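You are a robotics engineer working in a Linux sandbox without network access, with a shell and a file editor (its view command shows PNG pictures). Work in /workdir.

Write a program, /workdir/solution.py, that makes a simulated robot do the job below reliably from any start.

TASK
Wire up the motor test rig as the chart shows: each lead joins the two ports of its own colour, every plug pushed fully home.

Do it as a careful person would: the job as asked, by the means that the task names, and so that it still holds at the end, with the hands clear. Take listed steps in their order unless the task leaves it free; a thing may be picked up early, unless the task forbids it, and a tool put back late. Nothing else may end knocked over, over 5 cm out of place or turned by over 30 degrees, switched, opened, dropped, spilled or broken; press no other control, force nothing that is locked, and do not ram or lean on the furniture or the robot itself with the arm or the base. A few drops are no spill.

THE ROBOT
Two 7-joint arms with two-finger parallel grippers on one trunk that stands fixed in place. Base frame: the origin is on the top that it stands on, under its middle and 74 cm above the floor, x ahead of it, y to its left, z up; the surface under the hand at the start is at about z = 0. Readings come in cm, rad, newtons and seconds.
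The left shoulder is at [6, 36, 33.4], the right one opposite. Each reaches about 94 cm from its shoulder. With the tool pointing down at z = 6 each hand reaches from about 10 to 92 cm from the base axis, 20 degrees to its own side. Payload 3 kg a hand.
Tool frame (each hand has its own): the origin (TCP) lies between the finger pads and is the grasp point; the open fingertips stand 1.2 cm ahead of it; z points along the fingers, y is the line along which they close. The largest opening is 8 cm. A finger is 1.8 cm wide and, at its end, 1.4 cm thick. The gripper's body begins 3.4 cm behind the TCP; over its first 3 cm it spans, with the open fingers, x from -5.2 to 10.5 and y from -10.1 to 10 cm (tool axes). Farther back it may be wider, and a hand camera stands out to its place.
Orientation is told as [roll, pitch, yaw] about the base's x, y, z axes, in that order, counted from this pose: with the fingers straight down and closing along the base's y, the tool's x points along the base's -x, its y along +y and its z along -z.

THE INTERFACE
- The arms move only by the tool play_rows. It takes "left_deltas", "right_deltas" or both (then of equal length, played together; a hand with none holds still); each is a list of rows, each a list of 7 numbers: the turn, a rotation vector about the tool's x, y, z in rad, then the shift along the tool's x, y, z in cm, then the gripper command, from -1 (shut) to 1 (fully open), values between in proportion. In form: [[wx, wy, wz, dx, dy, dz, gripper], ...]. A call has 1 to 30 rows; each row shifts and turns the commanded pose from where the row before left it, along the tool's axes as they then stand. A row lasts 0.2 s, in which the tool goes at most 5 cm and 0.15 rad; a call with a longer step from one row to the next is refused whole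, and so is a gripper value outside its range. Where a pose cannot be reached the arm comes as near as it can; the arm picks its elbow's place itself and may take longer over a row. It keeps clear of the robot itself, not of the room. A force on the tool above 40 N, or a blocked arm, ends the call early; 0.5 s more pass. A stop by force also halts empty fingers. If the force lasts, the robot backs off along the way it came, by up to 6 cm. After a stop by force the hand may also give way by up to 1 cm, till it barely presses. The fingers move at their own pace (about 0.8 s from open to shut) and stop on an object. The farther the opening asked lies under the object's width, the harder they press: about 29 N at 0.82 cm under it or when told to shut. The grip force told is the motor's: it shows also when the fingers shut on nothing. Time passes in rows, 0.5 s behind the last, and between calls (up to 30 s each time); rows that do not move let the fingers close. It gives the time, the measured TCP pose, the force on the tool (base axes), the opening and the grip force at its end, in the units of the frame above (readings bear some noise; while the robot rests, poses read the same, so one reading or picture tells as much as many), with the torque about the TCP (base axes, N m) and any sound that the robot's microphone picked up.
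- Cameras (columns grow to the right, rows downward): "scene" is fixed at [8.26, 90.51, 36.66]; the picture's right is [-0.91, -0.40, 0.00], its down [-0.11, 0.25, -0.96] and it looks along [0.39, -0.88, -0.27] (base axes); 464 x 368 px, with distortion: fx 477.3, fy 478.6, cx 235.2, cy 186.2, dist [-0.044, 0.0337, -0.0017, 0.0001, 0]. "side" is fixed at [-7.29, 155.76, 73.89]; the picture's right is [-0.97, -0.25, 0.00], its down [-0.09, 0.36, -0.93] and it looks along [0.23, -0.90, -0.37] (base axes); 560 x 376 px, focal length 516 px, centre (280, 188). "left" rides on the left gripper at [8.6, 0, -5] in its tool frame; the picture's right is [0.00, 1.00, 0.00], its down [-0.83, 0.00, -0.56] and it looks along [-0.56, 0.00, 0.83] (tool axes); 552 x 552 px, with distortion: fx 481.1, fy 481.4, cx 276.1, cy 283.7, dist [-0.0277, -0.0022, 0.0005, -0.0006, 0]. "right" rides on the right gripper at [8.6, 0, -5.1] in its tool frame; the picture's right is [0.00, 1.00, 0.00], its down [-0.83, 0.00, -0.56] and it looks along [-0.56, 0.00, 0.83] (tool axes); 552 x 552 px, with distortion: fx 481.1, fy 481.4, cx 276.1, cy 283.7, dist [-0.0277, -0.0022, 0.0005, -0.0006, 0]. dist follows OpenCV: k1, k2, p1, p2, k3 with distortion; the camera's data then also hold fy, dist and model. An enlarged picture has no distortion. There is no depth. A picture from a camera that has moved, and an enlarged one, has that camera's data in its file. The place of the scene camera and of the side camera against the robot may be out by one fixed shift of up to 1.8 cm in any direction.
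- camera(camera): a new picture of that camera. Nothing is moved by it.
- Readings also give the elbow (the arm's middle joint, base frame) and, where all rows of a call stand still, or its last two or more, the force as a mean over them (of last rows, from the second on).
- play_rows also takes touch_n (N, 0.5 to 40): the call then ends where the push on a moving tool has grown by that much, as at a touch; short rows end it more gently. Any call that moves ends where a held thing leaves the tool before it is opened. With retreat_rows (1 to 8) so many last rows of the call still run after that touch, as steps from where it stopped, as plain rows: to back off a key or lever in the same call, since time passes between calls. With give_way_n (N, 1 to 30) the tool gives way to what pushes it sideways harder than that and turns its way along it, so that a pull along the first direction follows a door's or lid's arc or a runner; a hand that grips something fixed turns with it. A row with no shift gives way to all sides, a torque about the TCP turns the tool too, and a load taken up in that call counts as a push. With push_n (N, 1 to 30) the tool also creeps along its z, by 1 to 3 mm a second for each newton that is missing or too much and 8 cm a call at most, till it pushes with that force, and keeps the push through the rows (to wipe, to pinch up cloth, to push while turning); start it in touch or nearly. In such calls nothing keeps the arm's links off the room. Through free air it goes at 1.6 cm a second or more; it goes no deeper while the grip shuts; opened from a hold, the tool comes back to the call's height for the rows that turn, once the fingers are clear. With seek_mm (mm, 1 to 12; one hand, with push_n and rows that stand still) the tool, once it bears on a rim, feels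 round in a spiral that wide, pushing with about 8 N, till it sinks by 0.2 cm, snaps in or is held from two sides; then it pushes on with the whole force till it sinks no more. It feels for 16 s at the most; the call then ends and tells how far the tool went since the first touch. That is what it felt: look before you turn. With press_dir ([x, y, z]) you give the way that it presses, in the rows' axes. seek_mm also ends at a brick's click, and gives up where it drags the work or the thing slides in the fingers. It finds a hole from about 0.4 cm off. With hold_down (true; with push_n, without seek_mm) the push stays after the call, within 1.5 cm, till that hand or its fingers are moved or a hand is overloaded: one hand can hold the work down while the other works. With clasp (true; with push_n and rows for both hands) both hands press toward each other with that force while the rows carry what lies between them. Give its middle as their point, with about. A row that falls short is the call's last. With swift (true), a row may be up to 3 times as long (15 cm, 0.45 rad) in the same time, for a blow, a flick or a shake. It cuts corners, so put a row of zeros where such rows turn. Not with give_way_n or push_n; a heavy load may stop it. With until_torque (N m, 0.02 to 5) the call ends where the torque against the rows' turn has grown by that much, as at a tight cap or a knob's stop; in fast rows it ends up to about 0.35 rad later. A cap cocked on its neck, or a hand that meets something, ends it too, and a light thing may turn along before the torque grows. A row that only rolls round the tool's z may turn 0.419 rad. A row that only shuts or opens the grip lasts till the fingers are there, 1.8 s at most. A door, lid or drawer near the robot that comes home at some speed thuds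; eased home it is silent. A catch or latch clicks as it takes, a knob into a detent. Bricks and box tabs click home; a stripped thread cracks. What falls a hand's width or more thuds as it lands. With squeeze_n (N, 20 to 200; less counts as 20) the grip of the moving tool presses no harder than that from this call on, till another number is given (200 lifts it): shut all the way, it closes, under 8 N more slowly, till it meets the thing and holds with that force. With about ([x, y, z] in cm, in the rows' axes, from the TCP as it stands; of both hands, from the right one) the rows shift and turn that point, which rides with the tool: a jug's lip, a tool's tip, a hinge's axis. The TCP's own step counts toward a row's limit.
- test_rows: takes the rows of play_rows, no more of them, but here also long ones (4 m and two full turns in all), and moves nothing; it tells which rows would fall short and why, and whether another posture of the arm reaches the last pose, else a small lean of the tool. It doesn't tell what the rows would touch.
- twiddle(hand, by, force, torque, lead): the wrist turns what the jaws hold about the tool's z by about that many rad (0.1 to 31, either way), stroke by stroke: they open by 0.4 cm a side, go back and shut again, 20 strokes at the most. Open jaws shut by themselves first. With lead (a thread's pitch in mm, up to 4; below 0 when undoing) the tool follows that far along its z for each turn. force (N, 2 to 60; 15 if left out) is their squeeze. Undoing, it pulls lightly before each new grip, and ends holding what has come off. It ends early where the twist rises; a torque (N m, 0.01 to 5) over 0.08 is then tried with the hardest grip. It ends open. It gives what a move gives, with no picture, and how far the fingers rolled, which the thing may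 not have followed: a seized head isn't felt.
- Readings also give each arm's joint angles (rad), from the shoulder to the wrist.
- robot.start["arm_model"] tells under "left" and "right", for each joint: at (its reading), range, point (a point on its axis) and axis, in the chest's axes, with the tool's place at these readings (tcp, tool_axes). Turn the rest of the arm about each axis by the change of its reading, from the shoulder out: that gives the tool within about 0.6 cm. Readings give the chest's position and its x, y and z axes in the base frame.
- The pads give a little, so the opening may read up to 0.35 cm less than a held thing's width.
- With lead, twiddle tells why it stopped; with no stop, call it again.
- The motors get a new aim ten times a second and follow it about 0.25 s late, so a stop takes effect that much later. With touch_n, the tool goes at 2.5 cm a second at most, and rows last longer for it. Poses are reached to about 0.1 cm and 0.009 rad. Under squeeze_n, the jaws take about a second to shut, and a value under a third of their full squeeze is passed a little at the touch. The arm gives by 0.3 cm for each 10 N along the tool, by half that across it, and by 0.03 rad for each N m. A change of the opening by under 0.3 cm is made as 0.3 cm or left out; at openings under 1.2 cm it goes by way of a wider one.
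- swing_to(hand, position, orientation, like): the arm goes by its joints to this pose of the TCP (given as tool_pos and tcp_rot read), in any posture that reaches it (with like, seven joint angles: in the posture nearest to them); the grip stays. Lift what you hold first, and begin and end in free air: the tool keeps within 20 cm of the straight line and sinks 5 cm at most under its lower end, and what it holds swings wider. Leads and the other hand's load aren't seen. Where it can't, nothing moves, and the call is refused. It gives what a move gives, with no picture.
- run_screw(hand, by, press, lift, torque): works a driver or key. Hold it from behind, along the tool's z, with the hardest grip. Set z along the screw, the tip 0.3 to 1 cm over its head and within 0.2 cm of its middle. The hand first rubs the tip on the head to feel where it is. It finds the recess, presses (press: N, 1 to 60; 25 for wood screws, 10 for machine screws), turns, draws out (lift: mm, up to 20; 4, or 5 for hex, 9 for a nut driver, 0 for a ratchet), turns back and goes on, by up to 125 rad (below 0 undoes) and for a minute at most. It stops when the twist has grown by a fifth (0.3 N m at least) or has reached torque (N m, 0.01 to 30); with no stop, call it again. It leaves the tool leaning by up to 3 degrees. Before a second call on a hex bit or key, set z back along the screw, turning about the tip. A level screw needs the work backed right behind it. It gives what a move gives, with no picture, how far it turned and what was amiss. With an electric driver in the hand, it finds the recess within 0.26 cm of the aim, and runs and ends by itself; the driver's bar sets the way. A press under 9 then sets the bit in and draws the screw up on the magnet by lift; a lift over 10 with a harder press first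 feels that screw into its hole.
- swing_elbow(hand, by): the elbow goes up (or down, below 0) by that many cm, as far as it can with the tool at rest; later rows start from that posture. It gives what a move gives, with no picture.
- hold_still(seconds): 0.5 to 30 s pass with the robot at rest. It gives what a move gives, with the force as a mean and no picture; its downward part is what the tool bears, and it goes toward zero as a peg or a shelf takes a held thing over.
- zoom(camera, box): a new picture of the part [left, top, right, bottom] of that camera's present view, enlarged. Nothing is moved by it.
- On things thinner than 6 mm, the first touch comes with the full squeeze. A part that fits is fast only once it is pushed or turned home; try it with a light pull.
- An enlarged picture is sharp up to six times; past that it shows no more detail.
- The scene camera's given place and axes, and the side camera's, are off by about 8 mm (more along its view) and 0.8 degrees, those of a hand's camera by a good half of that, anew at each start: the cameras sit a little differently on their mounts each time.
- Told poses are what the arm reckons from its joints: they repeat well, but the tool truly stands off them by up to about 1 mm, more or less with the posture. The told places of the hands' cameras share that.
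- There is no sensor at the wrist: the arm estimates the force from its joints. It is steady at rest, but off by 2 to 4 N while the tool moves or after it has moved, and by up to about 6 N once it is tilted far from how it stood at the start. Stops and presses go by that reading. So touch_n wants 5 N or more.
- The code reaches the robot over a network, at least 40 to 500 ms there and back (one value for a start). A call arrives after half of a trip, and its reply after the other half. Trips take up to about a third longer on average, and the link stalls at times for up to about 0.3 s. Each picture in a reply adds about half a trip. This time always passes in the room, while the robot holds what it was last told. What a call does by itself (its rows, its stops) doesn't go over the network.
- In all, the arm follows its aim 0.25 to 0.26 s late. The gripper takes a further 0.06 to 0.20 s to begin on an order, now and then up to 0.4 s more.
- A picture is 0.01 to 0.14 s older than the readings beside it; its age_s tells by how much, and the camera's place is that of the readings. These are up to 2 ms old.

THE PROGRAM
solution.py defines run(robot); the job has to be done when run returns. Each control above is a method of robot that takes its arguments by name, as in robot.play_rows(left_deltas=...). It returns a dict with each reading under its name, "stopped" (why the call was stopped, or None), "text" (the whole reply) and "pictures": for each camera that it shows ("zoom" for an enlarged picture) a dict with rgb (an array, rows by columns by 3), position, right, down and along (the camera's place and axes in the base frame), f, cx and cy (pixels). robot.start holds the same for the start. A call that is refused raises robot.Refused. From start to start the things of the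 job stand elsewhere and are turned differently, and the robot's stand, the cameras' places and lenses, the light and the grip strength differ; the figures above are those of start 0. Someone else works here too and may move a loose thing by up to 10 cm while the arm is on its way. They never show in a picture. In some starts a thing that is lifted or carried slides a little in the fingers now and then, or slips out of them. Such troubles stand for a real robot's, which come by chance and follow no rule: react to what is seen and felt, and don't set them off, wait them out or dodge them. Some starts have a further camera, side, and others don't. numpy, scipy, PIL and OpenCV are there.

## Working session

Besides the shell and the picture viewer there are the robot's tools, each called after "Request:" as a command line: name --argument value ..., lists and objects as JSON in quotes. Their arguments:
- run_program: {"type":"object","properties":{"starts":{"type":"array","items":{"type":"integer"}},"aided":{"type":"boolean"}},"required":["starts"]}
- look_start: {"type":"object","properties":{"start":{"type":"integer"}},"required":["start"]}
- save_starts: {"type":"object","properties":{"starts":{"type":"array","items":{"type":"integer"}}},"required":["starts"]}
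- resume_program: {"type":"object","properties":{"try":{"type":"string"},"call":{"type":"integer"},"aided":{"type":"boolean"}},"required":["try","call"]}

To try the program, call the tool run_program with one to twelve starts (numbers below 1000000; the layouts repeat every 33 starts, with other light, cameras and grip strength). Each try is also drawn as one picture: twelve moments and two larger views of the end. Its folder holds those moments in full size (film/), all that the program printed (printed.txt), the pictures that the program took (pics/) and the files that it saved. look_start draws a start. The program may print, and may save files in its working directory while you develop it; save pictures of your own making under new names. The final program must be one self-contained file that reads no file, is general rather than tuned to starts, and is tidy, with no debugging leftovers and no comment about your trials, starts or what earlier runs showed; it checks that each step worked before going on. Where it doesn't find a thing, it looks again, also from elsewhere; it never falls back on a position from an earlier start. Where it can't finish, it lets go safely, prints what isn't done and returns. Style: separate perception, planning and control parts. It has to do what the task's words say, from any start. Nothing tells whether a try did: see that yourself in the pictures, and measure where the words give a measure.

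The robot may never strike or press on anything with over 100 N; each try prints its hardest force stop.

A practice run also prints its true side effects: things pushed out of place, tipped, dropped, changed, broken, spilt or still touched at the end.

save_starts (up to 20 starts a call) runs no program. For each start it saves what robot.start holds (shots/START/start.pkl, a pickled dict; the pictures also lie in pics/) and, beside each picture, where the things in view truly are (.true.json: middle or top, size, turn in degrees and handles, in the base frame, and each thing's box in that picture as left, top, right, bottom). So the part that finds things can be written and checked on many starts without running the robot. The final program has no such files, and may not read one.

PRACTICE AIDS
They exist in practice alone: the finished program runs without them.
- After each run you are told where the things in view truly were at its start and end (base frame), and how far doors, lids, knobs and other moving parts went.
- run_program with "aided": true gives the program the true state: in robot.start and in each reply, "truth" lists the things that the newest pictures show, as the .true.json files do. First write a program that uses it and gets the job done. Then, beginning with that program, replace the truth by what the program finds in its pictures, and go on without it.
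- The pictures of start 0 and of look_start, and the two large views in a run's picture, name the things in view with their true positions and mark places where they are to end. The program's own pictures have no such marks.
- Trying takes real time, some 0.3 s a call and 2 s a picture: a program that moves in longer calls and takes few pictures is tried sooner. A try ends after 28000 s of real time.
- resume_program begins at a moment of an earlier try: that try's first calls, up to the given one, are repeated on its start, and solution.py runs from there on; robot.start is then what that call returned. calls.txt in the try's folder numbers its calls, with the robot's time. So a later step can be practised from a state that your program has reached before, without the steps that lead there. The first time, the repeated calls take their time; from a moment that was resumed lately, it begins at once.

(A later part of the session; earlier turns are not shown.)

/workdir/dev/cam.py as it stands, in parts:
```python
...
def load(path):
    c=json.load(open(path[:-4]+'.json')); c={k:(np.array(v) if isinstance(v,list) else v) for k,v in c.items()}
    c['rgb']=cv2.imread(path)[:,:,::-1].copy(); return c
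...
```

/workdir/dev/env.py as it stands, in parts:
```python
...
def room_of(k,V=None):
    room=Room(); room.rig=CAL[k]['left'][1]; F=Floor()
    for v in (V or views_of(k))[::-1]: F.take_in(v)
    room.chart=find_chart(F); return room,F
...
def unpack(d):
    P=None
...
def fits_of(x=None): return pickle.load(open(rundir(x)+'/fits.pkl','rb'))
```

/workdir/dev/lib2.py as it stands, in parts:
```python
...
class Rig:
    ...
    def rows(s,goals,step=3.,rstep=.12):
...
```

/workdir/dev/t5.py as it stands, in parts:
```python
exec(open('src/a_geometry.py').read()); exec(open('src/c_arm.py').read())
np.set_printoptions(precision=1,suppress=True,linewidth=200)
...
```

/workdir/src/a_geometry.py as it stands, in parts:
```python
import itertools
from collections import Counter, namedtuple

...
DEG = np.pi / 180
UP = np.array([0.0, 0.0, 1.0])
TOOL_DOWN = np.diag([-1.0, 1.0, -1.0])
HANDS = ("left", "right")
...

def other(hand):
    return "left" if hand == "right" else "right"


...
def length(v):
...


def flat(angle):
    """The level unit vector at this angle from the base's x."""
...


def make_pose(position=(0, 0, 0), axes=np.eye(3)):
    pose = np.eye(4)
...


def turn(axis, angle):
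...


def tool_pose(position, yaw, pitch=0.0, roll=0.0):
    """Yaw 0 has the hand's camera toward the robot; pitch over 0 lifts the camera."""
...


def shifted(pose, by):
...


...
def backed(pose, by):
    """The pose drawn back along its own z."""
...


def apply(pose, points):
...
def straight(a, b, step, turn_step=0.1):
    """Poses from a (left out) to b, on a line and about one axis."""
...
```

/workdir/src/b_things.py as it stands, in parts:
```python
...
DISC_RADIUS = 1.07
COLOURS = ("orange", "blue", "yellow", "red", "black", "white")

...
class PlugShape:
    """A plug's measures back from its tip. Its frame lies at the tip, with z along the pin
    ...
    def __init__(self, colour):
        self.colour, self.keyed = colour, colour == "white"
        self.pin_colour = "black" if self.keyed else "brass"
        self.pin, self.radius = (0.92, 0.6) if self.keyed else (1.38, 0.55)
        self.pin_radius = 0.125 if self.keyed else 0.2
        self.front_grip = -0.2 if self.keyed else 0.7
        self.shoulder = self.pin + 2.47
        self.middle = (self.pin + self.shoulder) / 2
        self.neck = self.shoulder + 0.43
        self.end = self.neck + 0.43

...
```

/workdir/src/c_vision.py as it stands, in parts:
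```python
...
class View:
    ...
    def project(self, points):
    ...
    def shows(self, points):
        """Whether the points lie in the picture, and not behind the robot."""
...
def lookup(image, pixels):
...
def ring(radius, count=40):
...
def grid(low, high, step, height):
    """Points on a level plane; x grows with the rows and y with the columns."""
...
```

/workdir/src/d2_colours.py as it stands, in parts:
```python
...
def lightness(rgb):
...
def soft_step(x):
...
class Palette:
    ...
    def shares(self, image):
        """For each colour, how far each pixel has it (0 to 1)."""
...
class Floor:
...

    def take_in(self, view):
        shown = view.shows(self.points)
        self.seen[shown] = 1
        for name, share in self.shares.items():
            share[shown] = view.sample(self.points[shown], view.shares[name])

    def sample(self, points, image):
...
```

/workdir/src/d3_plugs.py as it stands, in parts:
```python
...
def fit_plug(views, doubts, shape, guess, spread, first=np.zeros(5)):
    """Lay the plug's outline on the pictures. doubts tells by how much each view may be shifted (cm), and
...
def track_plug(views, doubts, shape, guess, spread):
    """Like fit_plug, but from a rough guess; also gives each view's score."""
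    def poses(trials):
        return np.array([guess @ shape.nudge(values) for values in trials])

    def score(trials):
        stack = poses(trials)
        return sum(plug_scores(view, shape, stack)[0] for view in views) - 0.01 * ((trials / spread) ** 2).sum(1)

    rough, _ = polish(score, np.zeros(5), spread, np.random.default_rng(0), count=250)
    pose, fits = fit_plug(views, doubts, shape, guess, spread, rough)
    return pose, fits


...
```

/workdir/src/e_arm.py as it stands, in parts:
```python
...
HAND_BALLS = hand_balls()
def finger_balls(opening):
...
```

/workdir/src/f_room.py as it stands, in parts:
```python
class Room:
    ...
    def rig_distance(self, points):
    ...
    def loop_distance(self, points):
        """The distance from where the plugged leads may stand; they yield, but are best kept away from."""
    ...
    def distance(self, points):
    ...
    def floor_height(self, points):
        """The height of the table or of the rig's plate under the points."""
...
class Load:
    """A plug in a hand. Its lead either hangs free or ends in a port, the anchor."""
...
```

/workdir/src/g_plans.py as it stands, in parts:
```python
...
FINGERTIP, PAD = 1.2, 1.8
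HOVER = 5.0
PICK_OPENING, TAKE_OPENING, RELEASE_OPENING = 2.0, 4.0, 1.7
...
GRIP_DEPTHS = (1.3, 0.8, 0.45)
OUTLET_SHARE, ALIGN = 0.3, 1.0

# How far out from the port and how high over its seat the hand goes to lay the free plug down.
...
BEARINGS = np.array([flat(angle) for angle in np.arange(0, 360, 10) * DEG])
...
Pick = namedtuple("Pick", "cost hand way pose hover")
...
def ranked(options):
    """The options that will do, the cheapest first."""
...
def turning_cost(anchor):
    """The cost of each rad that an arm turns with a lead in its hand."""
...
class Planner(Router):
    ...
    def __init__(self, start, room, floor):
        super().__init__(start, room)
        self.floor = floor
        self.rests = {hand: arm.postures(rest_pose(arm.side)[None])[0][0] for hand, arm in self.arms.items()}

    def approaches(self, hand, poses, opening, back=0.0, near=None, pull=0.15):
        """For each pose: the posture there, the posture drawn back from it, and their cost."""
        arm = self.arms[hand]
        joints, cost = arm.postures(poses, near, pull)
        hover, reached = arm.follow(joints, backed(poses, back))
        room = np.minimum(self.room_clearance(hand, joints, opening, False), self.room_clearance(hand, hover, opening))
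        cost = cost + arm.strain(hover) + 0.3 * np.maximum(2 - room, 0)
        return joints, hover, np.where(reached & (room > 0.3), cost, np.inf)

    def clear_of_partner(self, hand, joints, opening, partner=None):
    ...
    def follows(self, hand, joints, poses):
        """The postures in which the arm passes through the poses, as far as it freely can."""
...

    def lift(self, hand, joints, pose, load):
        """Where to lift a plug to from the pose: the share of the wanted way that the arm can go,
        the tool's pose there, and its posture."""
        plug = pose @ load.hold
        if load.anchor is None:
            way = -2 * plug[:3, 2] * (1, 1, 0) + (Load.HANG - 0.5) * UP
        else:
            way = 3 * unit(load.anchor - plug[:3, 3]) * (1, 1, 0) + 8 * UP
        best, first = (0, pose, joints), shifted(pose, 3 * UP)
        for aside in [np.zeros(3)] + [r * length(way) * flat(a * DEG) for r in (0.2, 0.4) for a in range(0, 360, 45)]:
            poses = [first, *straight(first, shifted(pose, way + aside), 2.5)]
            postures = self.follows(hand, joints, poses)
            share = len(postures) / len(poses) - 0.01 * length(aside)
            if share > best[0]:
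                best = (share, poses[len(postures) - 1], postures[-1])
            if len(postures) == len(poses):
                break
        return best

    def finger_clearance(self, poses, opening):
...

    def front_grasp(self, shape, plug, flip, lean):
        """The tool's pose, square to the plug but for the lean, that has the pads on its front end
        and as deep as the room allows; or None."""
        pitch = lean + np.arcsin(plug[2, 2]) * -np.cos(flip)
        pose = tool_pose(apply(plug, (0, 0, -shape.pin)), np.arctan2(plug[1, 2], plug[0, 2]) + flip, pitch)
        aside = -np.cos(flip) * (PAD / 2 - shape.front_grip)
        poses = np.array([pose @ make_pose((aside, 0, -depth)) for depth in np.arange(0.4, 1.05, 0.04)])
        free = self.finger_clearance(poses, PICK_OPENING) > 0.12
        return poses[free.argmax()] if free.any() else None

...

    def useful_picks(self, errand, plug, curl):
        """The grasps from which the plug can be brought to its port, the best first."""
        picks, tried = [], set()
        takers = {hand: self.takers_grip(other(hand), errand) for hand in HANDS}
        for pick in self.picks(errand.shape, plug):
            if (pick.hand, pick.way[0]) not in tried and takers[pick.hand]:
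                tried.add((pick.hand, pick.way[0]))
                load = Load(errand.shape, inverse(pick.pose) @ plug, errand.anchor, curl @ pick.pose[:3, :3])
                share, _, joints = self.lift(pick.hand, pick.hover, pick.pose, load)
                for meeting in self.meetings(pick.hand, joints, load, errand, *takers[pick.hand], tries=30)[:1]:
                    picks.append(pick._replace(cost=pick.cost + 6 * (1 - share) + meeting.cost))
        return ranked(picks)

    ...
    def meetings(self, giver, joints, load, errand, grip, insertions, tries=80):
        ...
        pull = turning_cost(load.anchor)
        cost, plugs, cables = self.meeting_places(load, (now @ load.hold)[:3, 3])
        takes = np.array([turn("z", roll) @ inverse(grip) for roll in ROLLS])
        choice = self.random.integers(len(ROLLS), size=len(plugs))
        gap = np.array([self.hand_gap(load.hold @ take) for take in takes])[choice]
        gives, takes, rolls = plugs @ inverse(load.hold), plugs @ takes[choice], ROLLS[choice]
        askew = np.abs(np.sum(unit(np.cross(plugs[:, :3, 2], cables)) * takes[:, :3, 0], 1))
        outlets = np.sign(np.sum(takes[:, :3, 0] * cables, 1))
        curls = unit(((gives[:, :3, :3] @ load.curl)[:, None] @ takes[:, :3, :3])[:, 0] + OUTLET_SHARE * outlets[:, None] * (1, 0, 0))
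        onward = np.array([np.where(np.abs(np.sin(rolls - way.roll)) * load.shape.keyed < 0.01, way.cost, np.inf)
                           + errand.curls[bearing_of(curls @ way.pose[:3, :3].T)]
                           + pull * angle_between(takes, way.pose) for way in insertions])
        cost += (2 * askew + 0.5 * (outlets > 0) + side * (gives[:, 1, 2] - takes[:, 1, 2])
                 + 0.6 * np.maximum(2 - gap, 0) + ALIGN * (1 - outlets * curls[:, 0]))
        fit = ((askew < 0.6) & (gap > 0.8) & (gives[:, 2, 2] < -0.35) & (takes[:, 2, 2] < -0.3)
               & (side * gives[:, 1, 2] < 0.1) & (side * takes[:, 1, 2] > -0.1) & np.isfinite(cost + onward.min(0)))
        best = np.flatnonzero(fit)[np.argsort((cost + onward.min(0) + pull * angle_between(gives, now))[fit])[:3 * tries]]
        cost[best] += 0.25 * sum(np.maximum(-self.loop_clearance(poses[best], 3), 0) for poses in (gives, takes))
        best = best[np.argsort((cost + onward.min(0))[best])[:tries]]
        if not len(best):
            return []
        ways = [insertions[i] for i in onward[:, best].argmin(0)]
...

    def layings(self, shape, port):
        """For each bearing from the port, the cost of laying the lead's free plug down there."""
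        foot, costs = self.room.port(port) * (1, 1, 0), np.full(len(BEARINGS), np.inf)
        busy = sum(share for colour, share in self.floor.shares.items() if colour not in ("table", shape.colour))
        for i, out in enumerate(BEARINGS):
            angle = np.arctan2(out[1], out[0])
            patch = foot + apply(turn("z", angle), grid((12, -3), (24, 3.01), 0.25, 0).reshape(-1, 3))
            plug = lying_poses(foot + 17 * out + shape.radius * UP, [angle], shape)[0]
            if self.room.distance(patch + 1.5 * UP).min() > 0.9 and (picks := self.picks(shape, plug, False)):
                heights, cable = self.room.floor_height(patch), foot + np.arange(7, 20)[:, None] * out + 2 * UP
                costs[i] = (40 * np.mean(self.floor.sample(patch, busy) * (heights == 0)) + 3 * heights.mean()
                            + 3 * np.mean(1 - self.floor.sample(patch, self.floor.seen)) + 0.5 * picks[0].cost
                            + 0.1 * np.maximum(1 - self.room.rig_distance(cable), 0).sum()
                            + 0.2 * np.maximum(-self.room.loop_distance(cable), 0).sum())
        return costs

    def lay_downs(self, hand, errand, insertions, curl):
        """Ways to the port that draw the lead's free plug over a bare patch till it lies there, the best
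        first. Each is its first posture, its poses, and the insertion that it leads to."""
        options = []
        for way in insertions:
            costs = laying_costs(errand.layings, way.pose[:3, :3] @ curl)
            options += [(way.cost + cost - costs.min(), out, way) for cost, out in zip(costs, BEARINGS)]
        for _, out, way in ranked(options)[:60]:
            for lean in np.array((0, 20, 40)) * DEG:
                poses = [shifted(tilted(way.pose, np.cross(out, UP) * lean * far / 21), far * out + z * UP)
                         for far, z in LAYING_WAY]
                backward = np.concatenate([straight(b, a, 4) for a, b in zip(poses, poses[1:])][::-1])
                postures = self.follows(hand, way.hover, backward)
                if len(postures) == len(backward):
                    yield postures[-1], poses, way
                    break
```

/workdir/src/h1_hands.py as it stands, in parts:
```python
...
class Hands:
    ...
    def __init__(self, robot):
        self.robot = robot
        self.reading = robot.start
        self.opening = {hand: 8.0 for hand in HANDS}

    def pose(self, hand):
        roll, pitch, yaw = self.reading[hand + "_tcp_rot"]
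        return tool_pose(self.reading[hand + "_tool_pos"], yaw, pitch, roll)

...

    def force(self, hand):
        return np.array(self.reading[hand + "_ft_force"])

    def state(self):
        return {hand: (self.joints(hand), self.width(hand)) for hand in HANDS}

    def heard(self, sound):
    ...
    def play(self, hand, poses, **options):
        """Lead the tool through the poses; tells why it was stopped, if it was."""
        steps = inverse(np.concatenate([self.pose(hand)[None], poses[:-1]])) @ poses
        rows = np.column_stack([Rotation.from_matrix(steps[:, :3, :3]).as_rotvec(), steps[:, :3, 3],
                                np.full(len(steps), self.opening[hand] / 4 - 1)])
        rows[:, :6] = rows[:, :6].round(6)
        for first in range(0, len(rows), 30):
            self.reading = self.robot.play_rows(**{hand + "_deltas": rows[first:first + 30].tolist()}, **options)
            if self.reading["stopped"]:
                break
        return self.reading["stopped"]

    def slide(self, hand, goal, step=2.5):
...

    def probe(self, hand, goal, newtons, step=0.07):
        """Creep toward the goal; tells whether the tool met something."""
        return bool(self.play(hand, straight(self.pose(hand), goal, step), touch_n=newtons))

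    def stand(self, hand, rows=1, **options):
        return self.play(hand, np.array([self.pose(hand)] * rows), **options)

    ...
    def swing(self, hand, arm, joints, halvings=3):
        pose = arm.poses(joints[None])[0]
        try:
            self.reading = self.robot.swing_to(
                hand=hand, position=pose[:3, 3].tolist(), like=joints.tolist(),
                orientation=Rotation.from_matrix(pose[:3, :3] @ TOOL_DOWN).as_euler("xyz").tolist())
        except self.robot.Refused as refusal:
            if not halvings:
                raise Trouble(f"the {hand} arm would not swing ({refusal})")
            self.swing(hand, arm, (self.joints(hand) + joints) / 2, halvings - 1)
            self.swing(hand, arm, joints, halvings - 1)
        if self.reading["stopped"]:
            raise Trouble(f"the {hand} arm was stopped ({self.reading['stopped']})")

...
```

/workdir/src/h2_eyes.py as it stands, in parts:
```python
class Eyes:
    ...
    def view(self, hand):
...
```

View /workdir/dev/a.png

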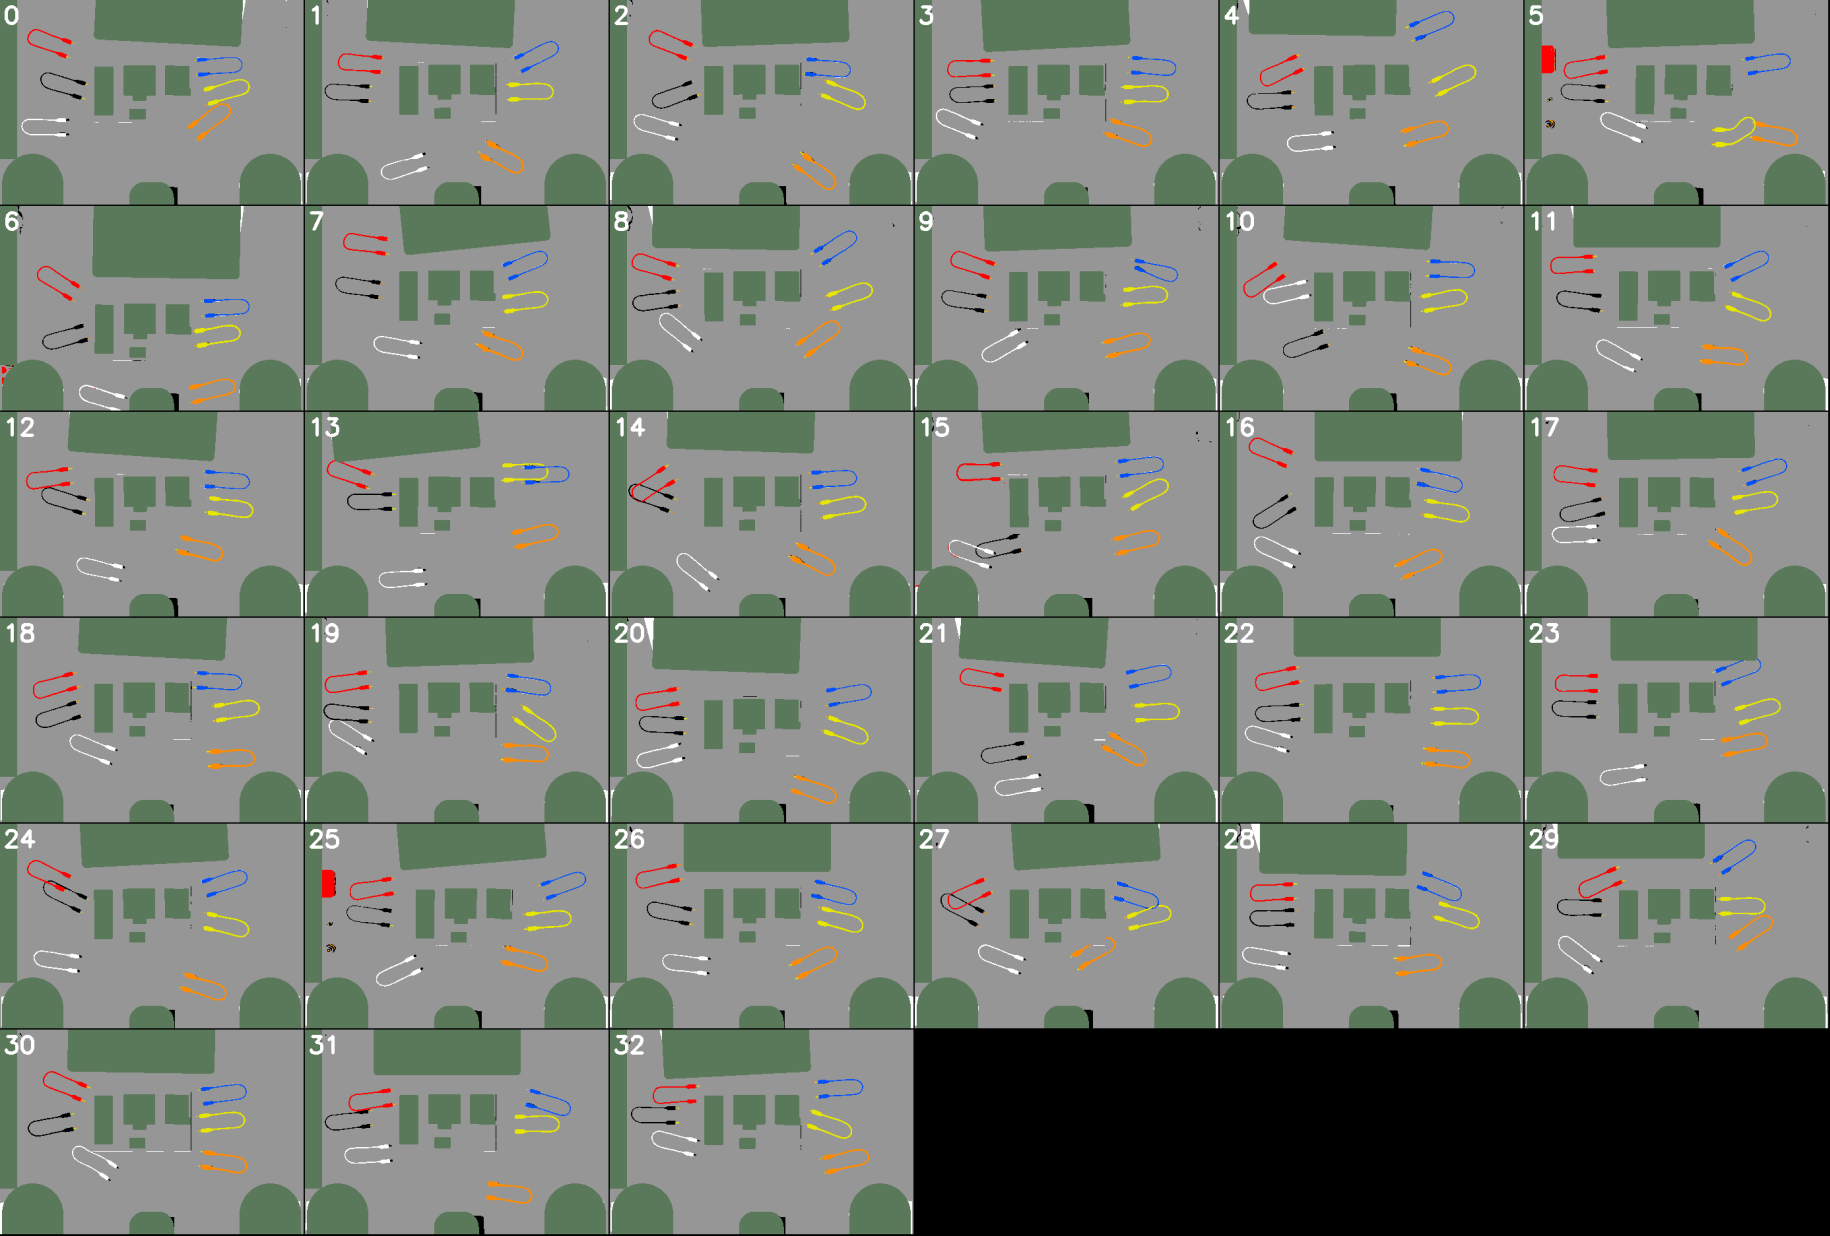

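```bash
cd /workdir && python3 - <<'EOF'
import re
def sub(path,a,b,cnt=1):
    s=open(path).read(); assert a in s,(path,a); open(path,'w').write(s.replace(a,b) if cnt==0 else s.replace(a,b,cnt))
sub('src/a_geometry.py','from collections import Counter, namedtuple','from collections import namedtuple')
sub('src/a_geometry.py','''def other(hand):''','''class NoGrasp(Trouble):
    """A lead lies so that no plug of it can be taken."""


def other(hand):''')
sub('src/b_things.py','''        self.front_grip = -0.2 if self.keyed else 0.7
''','')
sub('src/b_things.py','COLOURS = ("orange", "blue", "yellow", "red", "black", "white")','BLADE_WIDTH, BLADE_THICKNESS = 0.8, 0.25\nCOLOURS = ("orange", "yellow", "blue", "white", "black", "red")')
s=open('src/d3_plugs.py').read()
s=s.replace('''    pose, fits = fit_plug(views, doubts, shape, guess, spread, rough)
    return pose, fits
''','''    return fit_plug(views, doubts, shape, guess, spread, rough)
''')
s+='''

def blade_overlaps(view, shape, plug, rolls):
    """How well the flat blade's outline covers what is dark in the picture, at each roll about the plug's axis."""
    scale = view.scale(plug[:3, 3])
    zoom, size, play = 40 / scale, 88, 5
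    origin = view.project(apply(plug, (0, 0, -shape.pin / 2))) - size / 2 / zoom

    def silhouette(points):
        hull = cv2.convexHull(np.int32(16 * zoom * (view.project(points) - origin)))
        return np.float32(cv2.fillConvexPoly(np.zeros((size, size), np.uint8), hull, 255, cv2.LINE_AA, 4)) / 255

    def cylinder(radius, *stations):
        return silhouette(apply(plug, np.concatenate([ring(radius) - behind * UP for behind in stations])))

    pixels = origin + np.dstack(np.meshgrid(np.arange(size), np.arange(size))) / zoom
    light = lightness(lookup(cv2.GaussianBlur(view.image, (0, 0), 0.4 / zoom), pixels))
    field = cylinder(0.7, -0.25, shape.pin) * (1 - cylinder(shape.radius + 0.05, shape.pin - 0.05, shape.shoulder))
    if field.sum() < 400:
        return np.zeros(len(rolls))
    darkest, lightest = np.percentile(light[field > 0.5], (6, 75))
    dark = np.float32(field * soft_step((0.6 * darkest + 0.4 * lightest - light) / 0.1))
    corners = np.array(list(itertools.product((-1, 1), (-1, 1), (-2, 0)))) * (BLADE_WIDTH, BLADE_THICKNESS, shape.pin)
    overlaps = []
    for roll in rolls:
        blade = silhouette(apply(plug @ turn("z", roll), corners / 2))[play:-play, play:-play]
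        common, covered = (cv2.matchTemplate(image, blade, cv2.TM_CCORR) for image in (dark, field))
        overlaps.append((common / (covered + dark.sum() - common + 1)).max())
    return np.array(overlaps)


def with_blade_roll(views, shape, plug):
    """The plug turned about its axis to where the pictures have its blade; as it was if they leave that open."""
    if not shape.keyed:
        return plug
    rolls = np.arange(-90, 90, 3) * DEG
    overlaps = np.mean([blade_overlaps(view, shape, plug, rolls) for view in views], 0)
    return plug @ turn("z", rolls[overlaps.argmax()]) if overlaps.max() > 0.7 else plug
'''
open('src/d3_plugs.py','w').write(s)
EOF
cat > dev/t17.py <<'EOF'
exec(open('/workdir/dev/env.py').read())
rolls=np.arange(-90,90,3)*DEG; sh=PlugShape('white')
for d,ii in (('031_start0',(22,23,)),('031_start1',(22,)),('031_start2',(19,20,21,22,24))):
    F=fits_of(d)
    for i in ii:
        for v in F[i]['views']:
            o=blade_overlaps(unpack(v),sh,F[i]['pose'],rolls); print(d,i,round(rolls[o.argmax()]/DEG),o.max().round(2),(o[::5]*100).astype(int),F[i]['pose'][:3,0])
EOF
python3 dev/t17.py; grep -n 'w 0.7' runs/031_start2/log.txt | head -2 | cut -c1-150
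```

```text
031_start0 22 18 0.62 [52 51 51 53 57 61 59 61 60 55 52 50] [ 0. -0.  1.]
031_start0 23 0 0.07 [2 2 2 3 4 6 6 6 5 5 4 3] [0.   0.34 0.94]
031_start0 23 -15 0.64 [54 53 54 57 60 63 58 61 62 58 55 53] [0.   0.34 0.94]
031_start1 22 -3 0.81 [26 27 30 36 47 64 76 58 44 36 30 27] [ 0.01 -0.03  1.  ]
031_start1 22 18 0.74 [44 43 43 47 55 70 67 72 60 49 44 42] [ 0.01 -0.03  1.  ]
031_start2 19 6 0.09 [3 3 3 4 5 7 8 8 7 7 6 4] [0.08 0.31 0.95]
031_start2 19 3 0.63 [39 39 39 42 48 55 60 61 53 45 40 39] [0.08 0.31 0.95]
031_start2 20 -66 0.23 [20 22 21 16  8 10 13 13 11  3  4 11] [-0.44 -0.63  0.64]
031_start2 21 27 0.63 [51 48 47 47 43 45 41 54 61 58 54 51] [ 0.07 -0.66  0.75]
031_start2 22 -48 0.96 [93 91 92 95 81 61 38 55 75 91 92 90] [-0.  0.  1.]
031_start2 24 -66 0.91 [83 87 90 82 65 50 38 48 58 67 72 76] [-0.    0.05  1.  ]
031_start2 24 -48 0.97 [94 91 93 96 81 62 38 55 76 91 93 90] [-0.    0.05  1.  ]
330:   #261 t457 play r [20.79 14.61  1.31] [ 0  0 93] w 0.7 F [-0. -1.  1.]   
331:   #262 t458 play r [20.85 14.59  4.34] [ 0  0 92] w 0.7 F [-0.  1. -1.]   
```

```bash
cd /workdir && python3 - <<'EOF'
def sub(path,a,b):
    s=open(path).read(); assert a in s,(path,a); open(path,'w').write(s.replace(a,b,1))
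s=open('src/d3_plugs.py').read()
s=s[:s.index('def with_blade_roll')]+'''def with_blade_roll(view, shape, plug, least):
    """The plug turned about its axis to where the picture has its blade, if that fits well enough."""
    if not shape.keyed:
        return plug
    rolls = np.arange(-90, 90, 3) * DEG
    overlaps = blade_overlaps(view, shape, plug, rolls)
    return plug @ turn("z", rolls[overlaps.argmax()]) if overlaps.max() > least else plug
'''
open('src/d3_plugs.py','w').write(s)

sub('src/d2_colours.py','''    def take_in(self, view):
        shown = view.shows(self.points)
        self.seen[shown] = 1
        for name, share in self.shares.items():
            share[shown] = view.sample(self.points[shown], view.shares[name])
''','''    def take_in(self, view, room):
        shown = view.shows(self.points)
        points = self.points[shown]
        self.seen[shown] = 1
        beyond_rig = room.rig_distance(points) > 0.6
        for name, share in self.shares.items():
            share[shown] = view.sample(points, view.shares[name]) * (beyond_rig | (name not in ("black", "white")))

    def forget(self, colour):
        self.shares[colour][:] = 0

    def crowding(self, colour):
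        """A map of how near the other leads lie (0 to 1); what was never seen counts half."""
        leads = np.float32(sum(self.shares[name] for name in COLOURS if name != colour) > 0.55)
        leads = cv2.morphologyEx(leads, cv2.MORPH_OPEN, np.ones((2, 1))) + cv2.morphologyEx(
            leads, cv2.MORPH_OPEN, np.ones((1, 2)))
        gaps = self.STEP * cv2.distanceTransform(np.uint8(leads == 0), cv2.DIST_L2, 3)
        return np.maximum(np.clip((3.5 - gaps) / 2, 0, 1), 0.5 - 0.5 * self.seen)

    def strands(self, colour):
        """Places where a lead runs straight for a while, and the angle at which it runs."""
        share, yaws = self.shares[colour], np.arange(0, 180, 10) * DEG
        places = self.points[(share > 0.6) & (cv2.blur(share, (2, 2)) > 0.5)]
        strip = grid((-1.2, -0.9), (1.21, 0.91), 0.3, 0)
        profiles = np.array([self.sample(places[:, None, None] + apply(turn("z", yaw), strip), share).mean(1)
                             for yaw in yaws]).reshape(len(yaws), len(places), strip.shape[1])
        scores = profiles @ np.array([-1, -0.2, 0.1, 1, 0.1, -0.2, -1])
        strands = []
        for i in np.argsort(-scores.max(0)):
            if scores[:, i].max() > 0.6 and all(length(places[i] - place) > 1.2 for place, _ in strands):
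                strands.append((places[i], yaws[scores[:, i].argmax()]))
        return strands
''')

p='src/g_plans.py'
sub(p,'OUTLET_SHARE, ALIGN = 0.3, 1.0\n','FRONT_GRIP = 0.7                # how much of a plug\'s body lies between the pads that pick it up\n')
sub(p,'''        self.floor = floor
''','''        self.floor = floor
        self.mishaps = np.zeros((0, 3))
''')
sub(p,'''    def approaches(self''','''    def note_mishap(self, place):
        self.mishaps = np.vstack([self.mishaps, place])

    def dislike(self, places):
        """The cost of trying again where a step has failed."""
        gaps = length((places[..., None, :] - self.mishaps)[..., :2])
        return 3 * np.maximum(1 - gaps / 4, 0).sum(-1)

    def approaches(self''')
sub(p,'shape.front_grip','FRONT_GRIP')
sub(p,'''    def lift(self, hand, joints, pose, load):
        """Where to lift a plug to from the pose: the share of the wanted way that the arm can go,
        the tool's pose there, and its posture."""
        plug = pose @ load.hold
        if load.anchor is None:
            way = -2 * plug[:3, 2] * (1, 1, 0) + (Load.HANG - 0.5) * UP
''','''    def lift(self, hand, joints, pose, load, toward=np.zeros(3)):
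        """Where to lift a plug to from the pose: the share of the wanted way that the arm can go,
        the tool's pose there, and its posture."""
        plug = pose @ load.hold
        if load.anchor is None:
            way = toward + (Load.HANG + 0.5 - apply(plug, (0, 0, -load.shape.end))[2]) * UP
''')
s=open(p).read()
a=s.index('    def front_grasp'); b=s.index('    def useful_picks')
s=s[:a]+'''    def lowered(self, pose, opening):
        """The tool at a thing that lies at the pose's place, as deep as the room allows; or None."""
        poses = np.array([backed(pose, depth) for depth in np.arange(0.4, 1.2, 0.04)])
        free = self.finger_clearance(poses, opening) > 0.12
        return poses[free.argmax()] if free.any() else None

    def front_grasp(self, shape, plug, flip, lean):
        """The tool's pose, square to the plug but for the lean, that has the pads on its front end."""
        pitch = lean + np.arcsin(plug[2, 2]) * -np.cos(flip)
        pose = tool_pose(apply(plug, (0, 0, -shape.pin)), np.arctan2(plug[1, 2], plug[0, 2]) + flip, pitch)
        return self.lowered(pose @ make_pose((-np.cos(flip) * (PAD / 2 - FRONT_GRIP), 0, 0)), PICK_OPENING)

    def clutter(self, tool):
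        """How much of the table under the open fingers is covered by leads."""
        strip = grid((-1, 0.9), (1.01, PICK_OPENING / 2 + 1.5), 0.2, FINGERTIP).reshape(-1, 3)
        points = apply(tool, np.vstack([strip, strip * (1, -1, 1)]))
        return sum(self.floor.sample(points, self.floor.shares[colour]) for colour in COLOURS).mean()

    def reachable(self, grasps):
        """Picks from (cost, way, pose) of grasps, the best first."""
        picks = []
        for hand in HANDS if grasps else ():
            joints, hover, cost = self.approaches(hand, np.array([pose for *_, pose in grasps]), PICK_OPENING, HOVER)
            cost[~self.clear_of_partner(hand, joints, PICK_OPENING)] = np.inf
            for (price, way, pose), posture, strain in zip(grasps, hover, cost):
                price += strain + 30 * self.clutter(pose) + self.dislike(pose[:3, 3])
                picks.append(Pick(price, hand, way, pose, posture))
        return ranked(picks)

    def picks(self, shape, plug):
        """The grasps by the plug's front end, the best first."""
        ways = itertools.product((0, np.pi), np.array((-16, -8, 0, 8, 16)) * DEG)
        return self.reachable([(3 * abs(way[1]), way, pose) for way in ways
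                               if (pose := self.front_grasp(shape, plug, *way)) is not None])

    def pinch(self, place, yaw):
        return self.lowered(tool_pose(place + self.room.floor_height(place) * UP, yaw), PICK_OPENING)

    def pinches(self, colour):
        """The grasps anywhere on a lead, the best first."""
        ways = [(place, yaw + flip) for place, yaw in self.floor.strands(colour) for flip in (0, np.pi)]
        return self.reachable([(0.2 * max(8 - self.room.distance(way[0] + 9 * UP), 0), way, pose) for way in ways
                               if (pose := self.pinch(*way)) is not None])

'''+s[b:]
s=s.replace("OUTLET_SHARE * outlets","0.4 * outlets").replace(" + ALIGN * (1 - outlets * curls[:, 0])","")
a=s.index('    def layings'); b=s.index('    def lay_downs')
s=s[:a]+'''    def awkwardness(self, colour, places, yaws):
        """How hard a plug would be to take that lay at each place and pointed along its yaw."""
        balls, heights = np.vstack([finger_balls(PICK_OPENING), HAND_BALLS]), self.room.floor_height(places)
        rooms = []
        for flip in (0, np.pi):
            tools = np.array([tool_pose(place + 1.5 * flat(yaw) + (height + 1.9) * UP, yaw + flip)
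                              for place, yaw, height in zip(places, yaws, heights)])
            rooms.append((self.room.distance(apply(tools, balls[:, :3])) - balls[:, 3]).min(1))
        return (8 * (np.max(rooms, 0) < 0.3) + 1 * (np.min(rooms, 0) < 0.3) + 2 * heights + self.dislike(places)
                + 6 * self.floor.sample(places, self.floor.crowding(colour))
                + 0.5 * np.maximum(2 - self.room.loop_distance(places + 3 * UP), 0))

    def layings(self, shape, port):
        """For each bearing from the port, the cost of laying the lead's free plug down there.
        The plug comes to rest some way off that bearing, so the neighbouring ones count too."""
        foot, yaws = self.room.port(port) * (1, 1, 0), np.arctan2(BEARINGS[:, 1], BEARINGS[:, 0])
        costs = np.mean([self.awkwardness(shape.colour, foot + far * BEARINGS, yaws) for far in (9, 11, 13, 15)], 0)
        weights = np.maximum(BEARINGS @ BEARINGS.T - np.cos(45 * DEG), 0)
        track = foot + np.arange(10, 25)[:, None, None] * BEARINGS
        costs = weights @ costs / weights.sum(1) + 2 * self.floor.sample(track, self.floor.crowding(shape.colour)).mean(0)
        return np.where(self.room.distance(track + 1.5 * UP).min(0) > 0.9, costs, np.inf)

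'''+s[b:]
s+='''
    def bare_patches(self, colour, near):
        """Where a loose lead may be laid: the cost, the place of its held part, and the way it is drawn there."""
        places, yaws = grid((8, -36), (48, 37), 2, 0), np.arange(0, 360, 45) * DEG
        costs = np.mean([self.awkwardness(colour, places.reshape(-1, 3), np.full(places[..., 0].size, yaw))
                         for yaw in yaws[::2]], 0).reshape(places.shape[:2])
        costs = np.float32(costs + 0.3 * np.maximum(18 - places[..., 0], 0))
        patches = []
        for place, yaw in itertools.product(places[1:-1:2, 1:-1:2].reshape(-1, 3), yaws):
            strip = place + apply(turn("z", yaw), grid((-18, -4), (4.1, 4.1), 2, 0).reshape(-1, 3))
            cells = (strip - places[0, 0])[:, 1::-1] / 2
            if (cells >= 0).all() and (cells <= np.array(costs.shape[::-1]) - 1).all():
                patches.append((lookup(costs, cells).mean() + 0.02 * length(place - near), place, flat(yaw)))
        return ranked(patches)

    def set_downs(self, hand, joints, load):
        """Ways to put a held lead on the table, the best first: each its first posture and its poses."""
        if load.anchor is None:
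            patches = self.bare_patches(load.shape.colour, self.arms[hand].poses(joints[None])[0, :3, 3])
            run, drop = 16, Load.HANG
        else:
            port = length(self.room.port(slice(None)) - load.anchor).argmin()
            patches = ranked(zip(self.layings(load.shape, port), load.anchor * (1, 1, 0) + 13 * BEARINGS, BEARINGS))
            run, drop = 3, 7
        lowest = np.vstack([(0, 0, FINGERTIP), apply(load.hold, (0, 0, 0))])[:, 2].max()
        for _, place, out in patches[:12]:
            height = self.room.floor_height(place) + lowest + 0.7
            poses = np.array([tool_pose(place + height * UP, yaw) for yaw in np.arange(0, 360, 30) * DEG])
            low, _, cost = self.approaches(hand, poses, 6, HOVER, joints, turning_cost(load.anchor))
            cost -= 2 * (poses @ load.hold)[:, :3, 2] @ out
            for _, posture, pose in ranked(zip(cost, low, poses))[:3]:
                way = [shifted(pose, drop * UP - run * out), shifted(pose, 2 * UP - out), pose]
                backward = np.concatenate([straight(way[2], way[1], 4), straight(way[1], way[0], 4)])
                postures = self.follows(hand, posture, backward)
                if len(postures) == len(backward):
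                    yield postures[-1], way
                    break
'''
open(p,'w').write(s)

sub('src/h1_hands.py','''        self.opening = {hand: 8.0 for hand in HANDS}
''','''        self.opening = {hand: 8.0 for hand in HANDS}
        self.pops = 0           # how often a plug was heard to come out
''')
sub('src/h1_hands.py','''    def pose(self, hand):''','''    def call(self, tool, **arguments):
        self.reading = getattr(self.robot, tool)(**arguments)
        self.pops += self.heard("pop")

    def pose(self, hand):''')
sub('src/h1_hands.py','''self.reading = self.robot.play_rows(**{hand + "_deltas": rows[first:first + 30].tolist()}, **options)''','''self.call("play_rows", **{hand + "_deltas": rows[first:first + 30].tolist()}, **options)''')
sub('src/h1_hands.py','''            self.reading = self.robot.swing_to(
                hand=hand, position=pose[:3, 3].tolist(), like=joints.tolist(),
                orientation=Rotation.from_matrix(pose[:3, :3] @ TOOL_DOWN).as_euler("xyz").tolist())''','''            self.call("swing_to", hand=hand, position=pose[:3, 3].tolist(), like=joints.tolist(),
                      orientation=Rotation.from_matrix(pose[:3, :3] @ TOOL_DOWN).as_euler("xyz").tolist())''')
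s=open('src/h1_hands.py').read()
a=s.index('    def probe'); b=s.index('    def stand')
s=s[:a]+'''    def shift(self, hand, by, step=2.5):
        self.slide(hand, shifted(self.pose(hand), by), step)

'''+s[b:]
a=s.index('    def force'); b=s.index('    def state')
s=s[:a]+s[b:]
open('src/h1_hands.py','w').write(s)
EOF
sed -i 's/F.take_in(v)/F.take_in(v,room)/' dev/env.py
```

```text
(no output)
```

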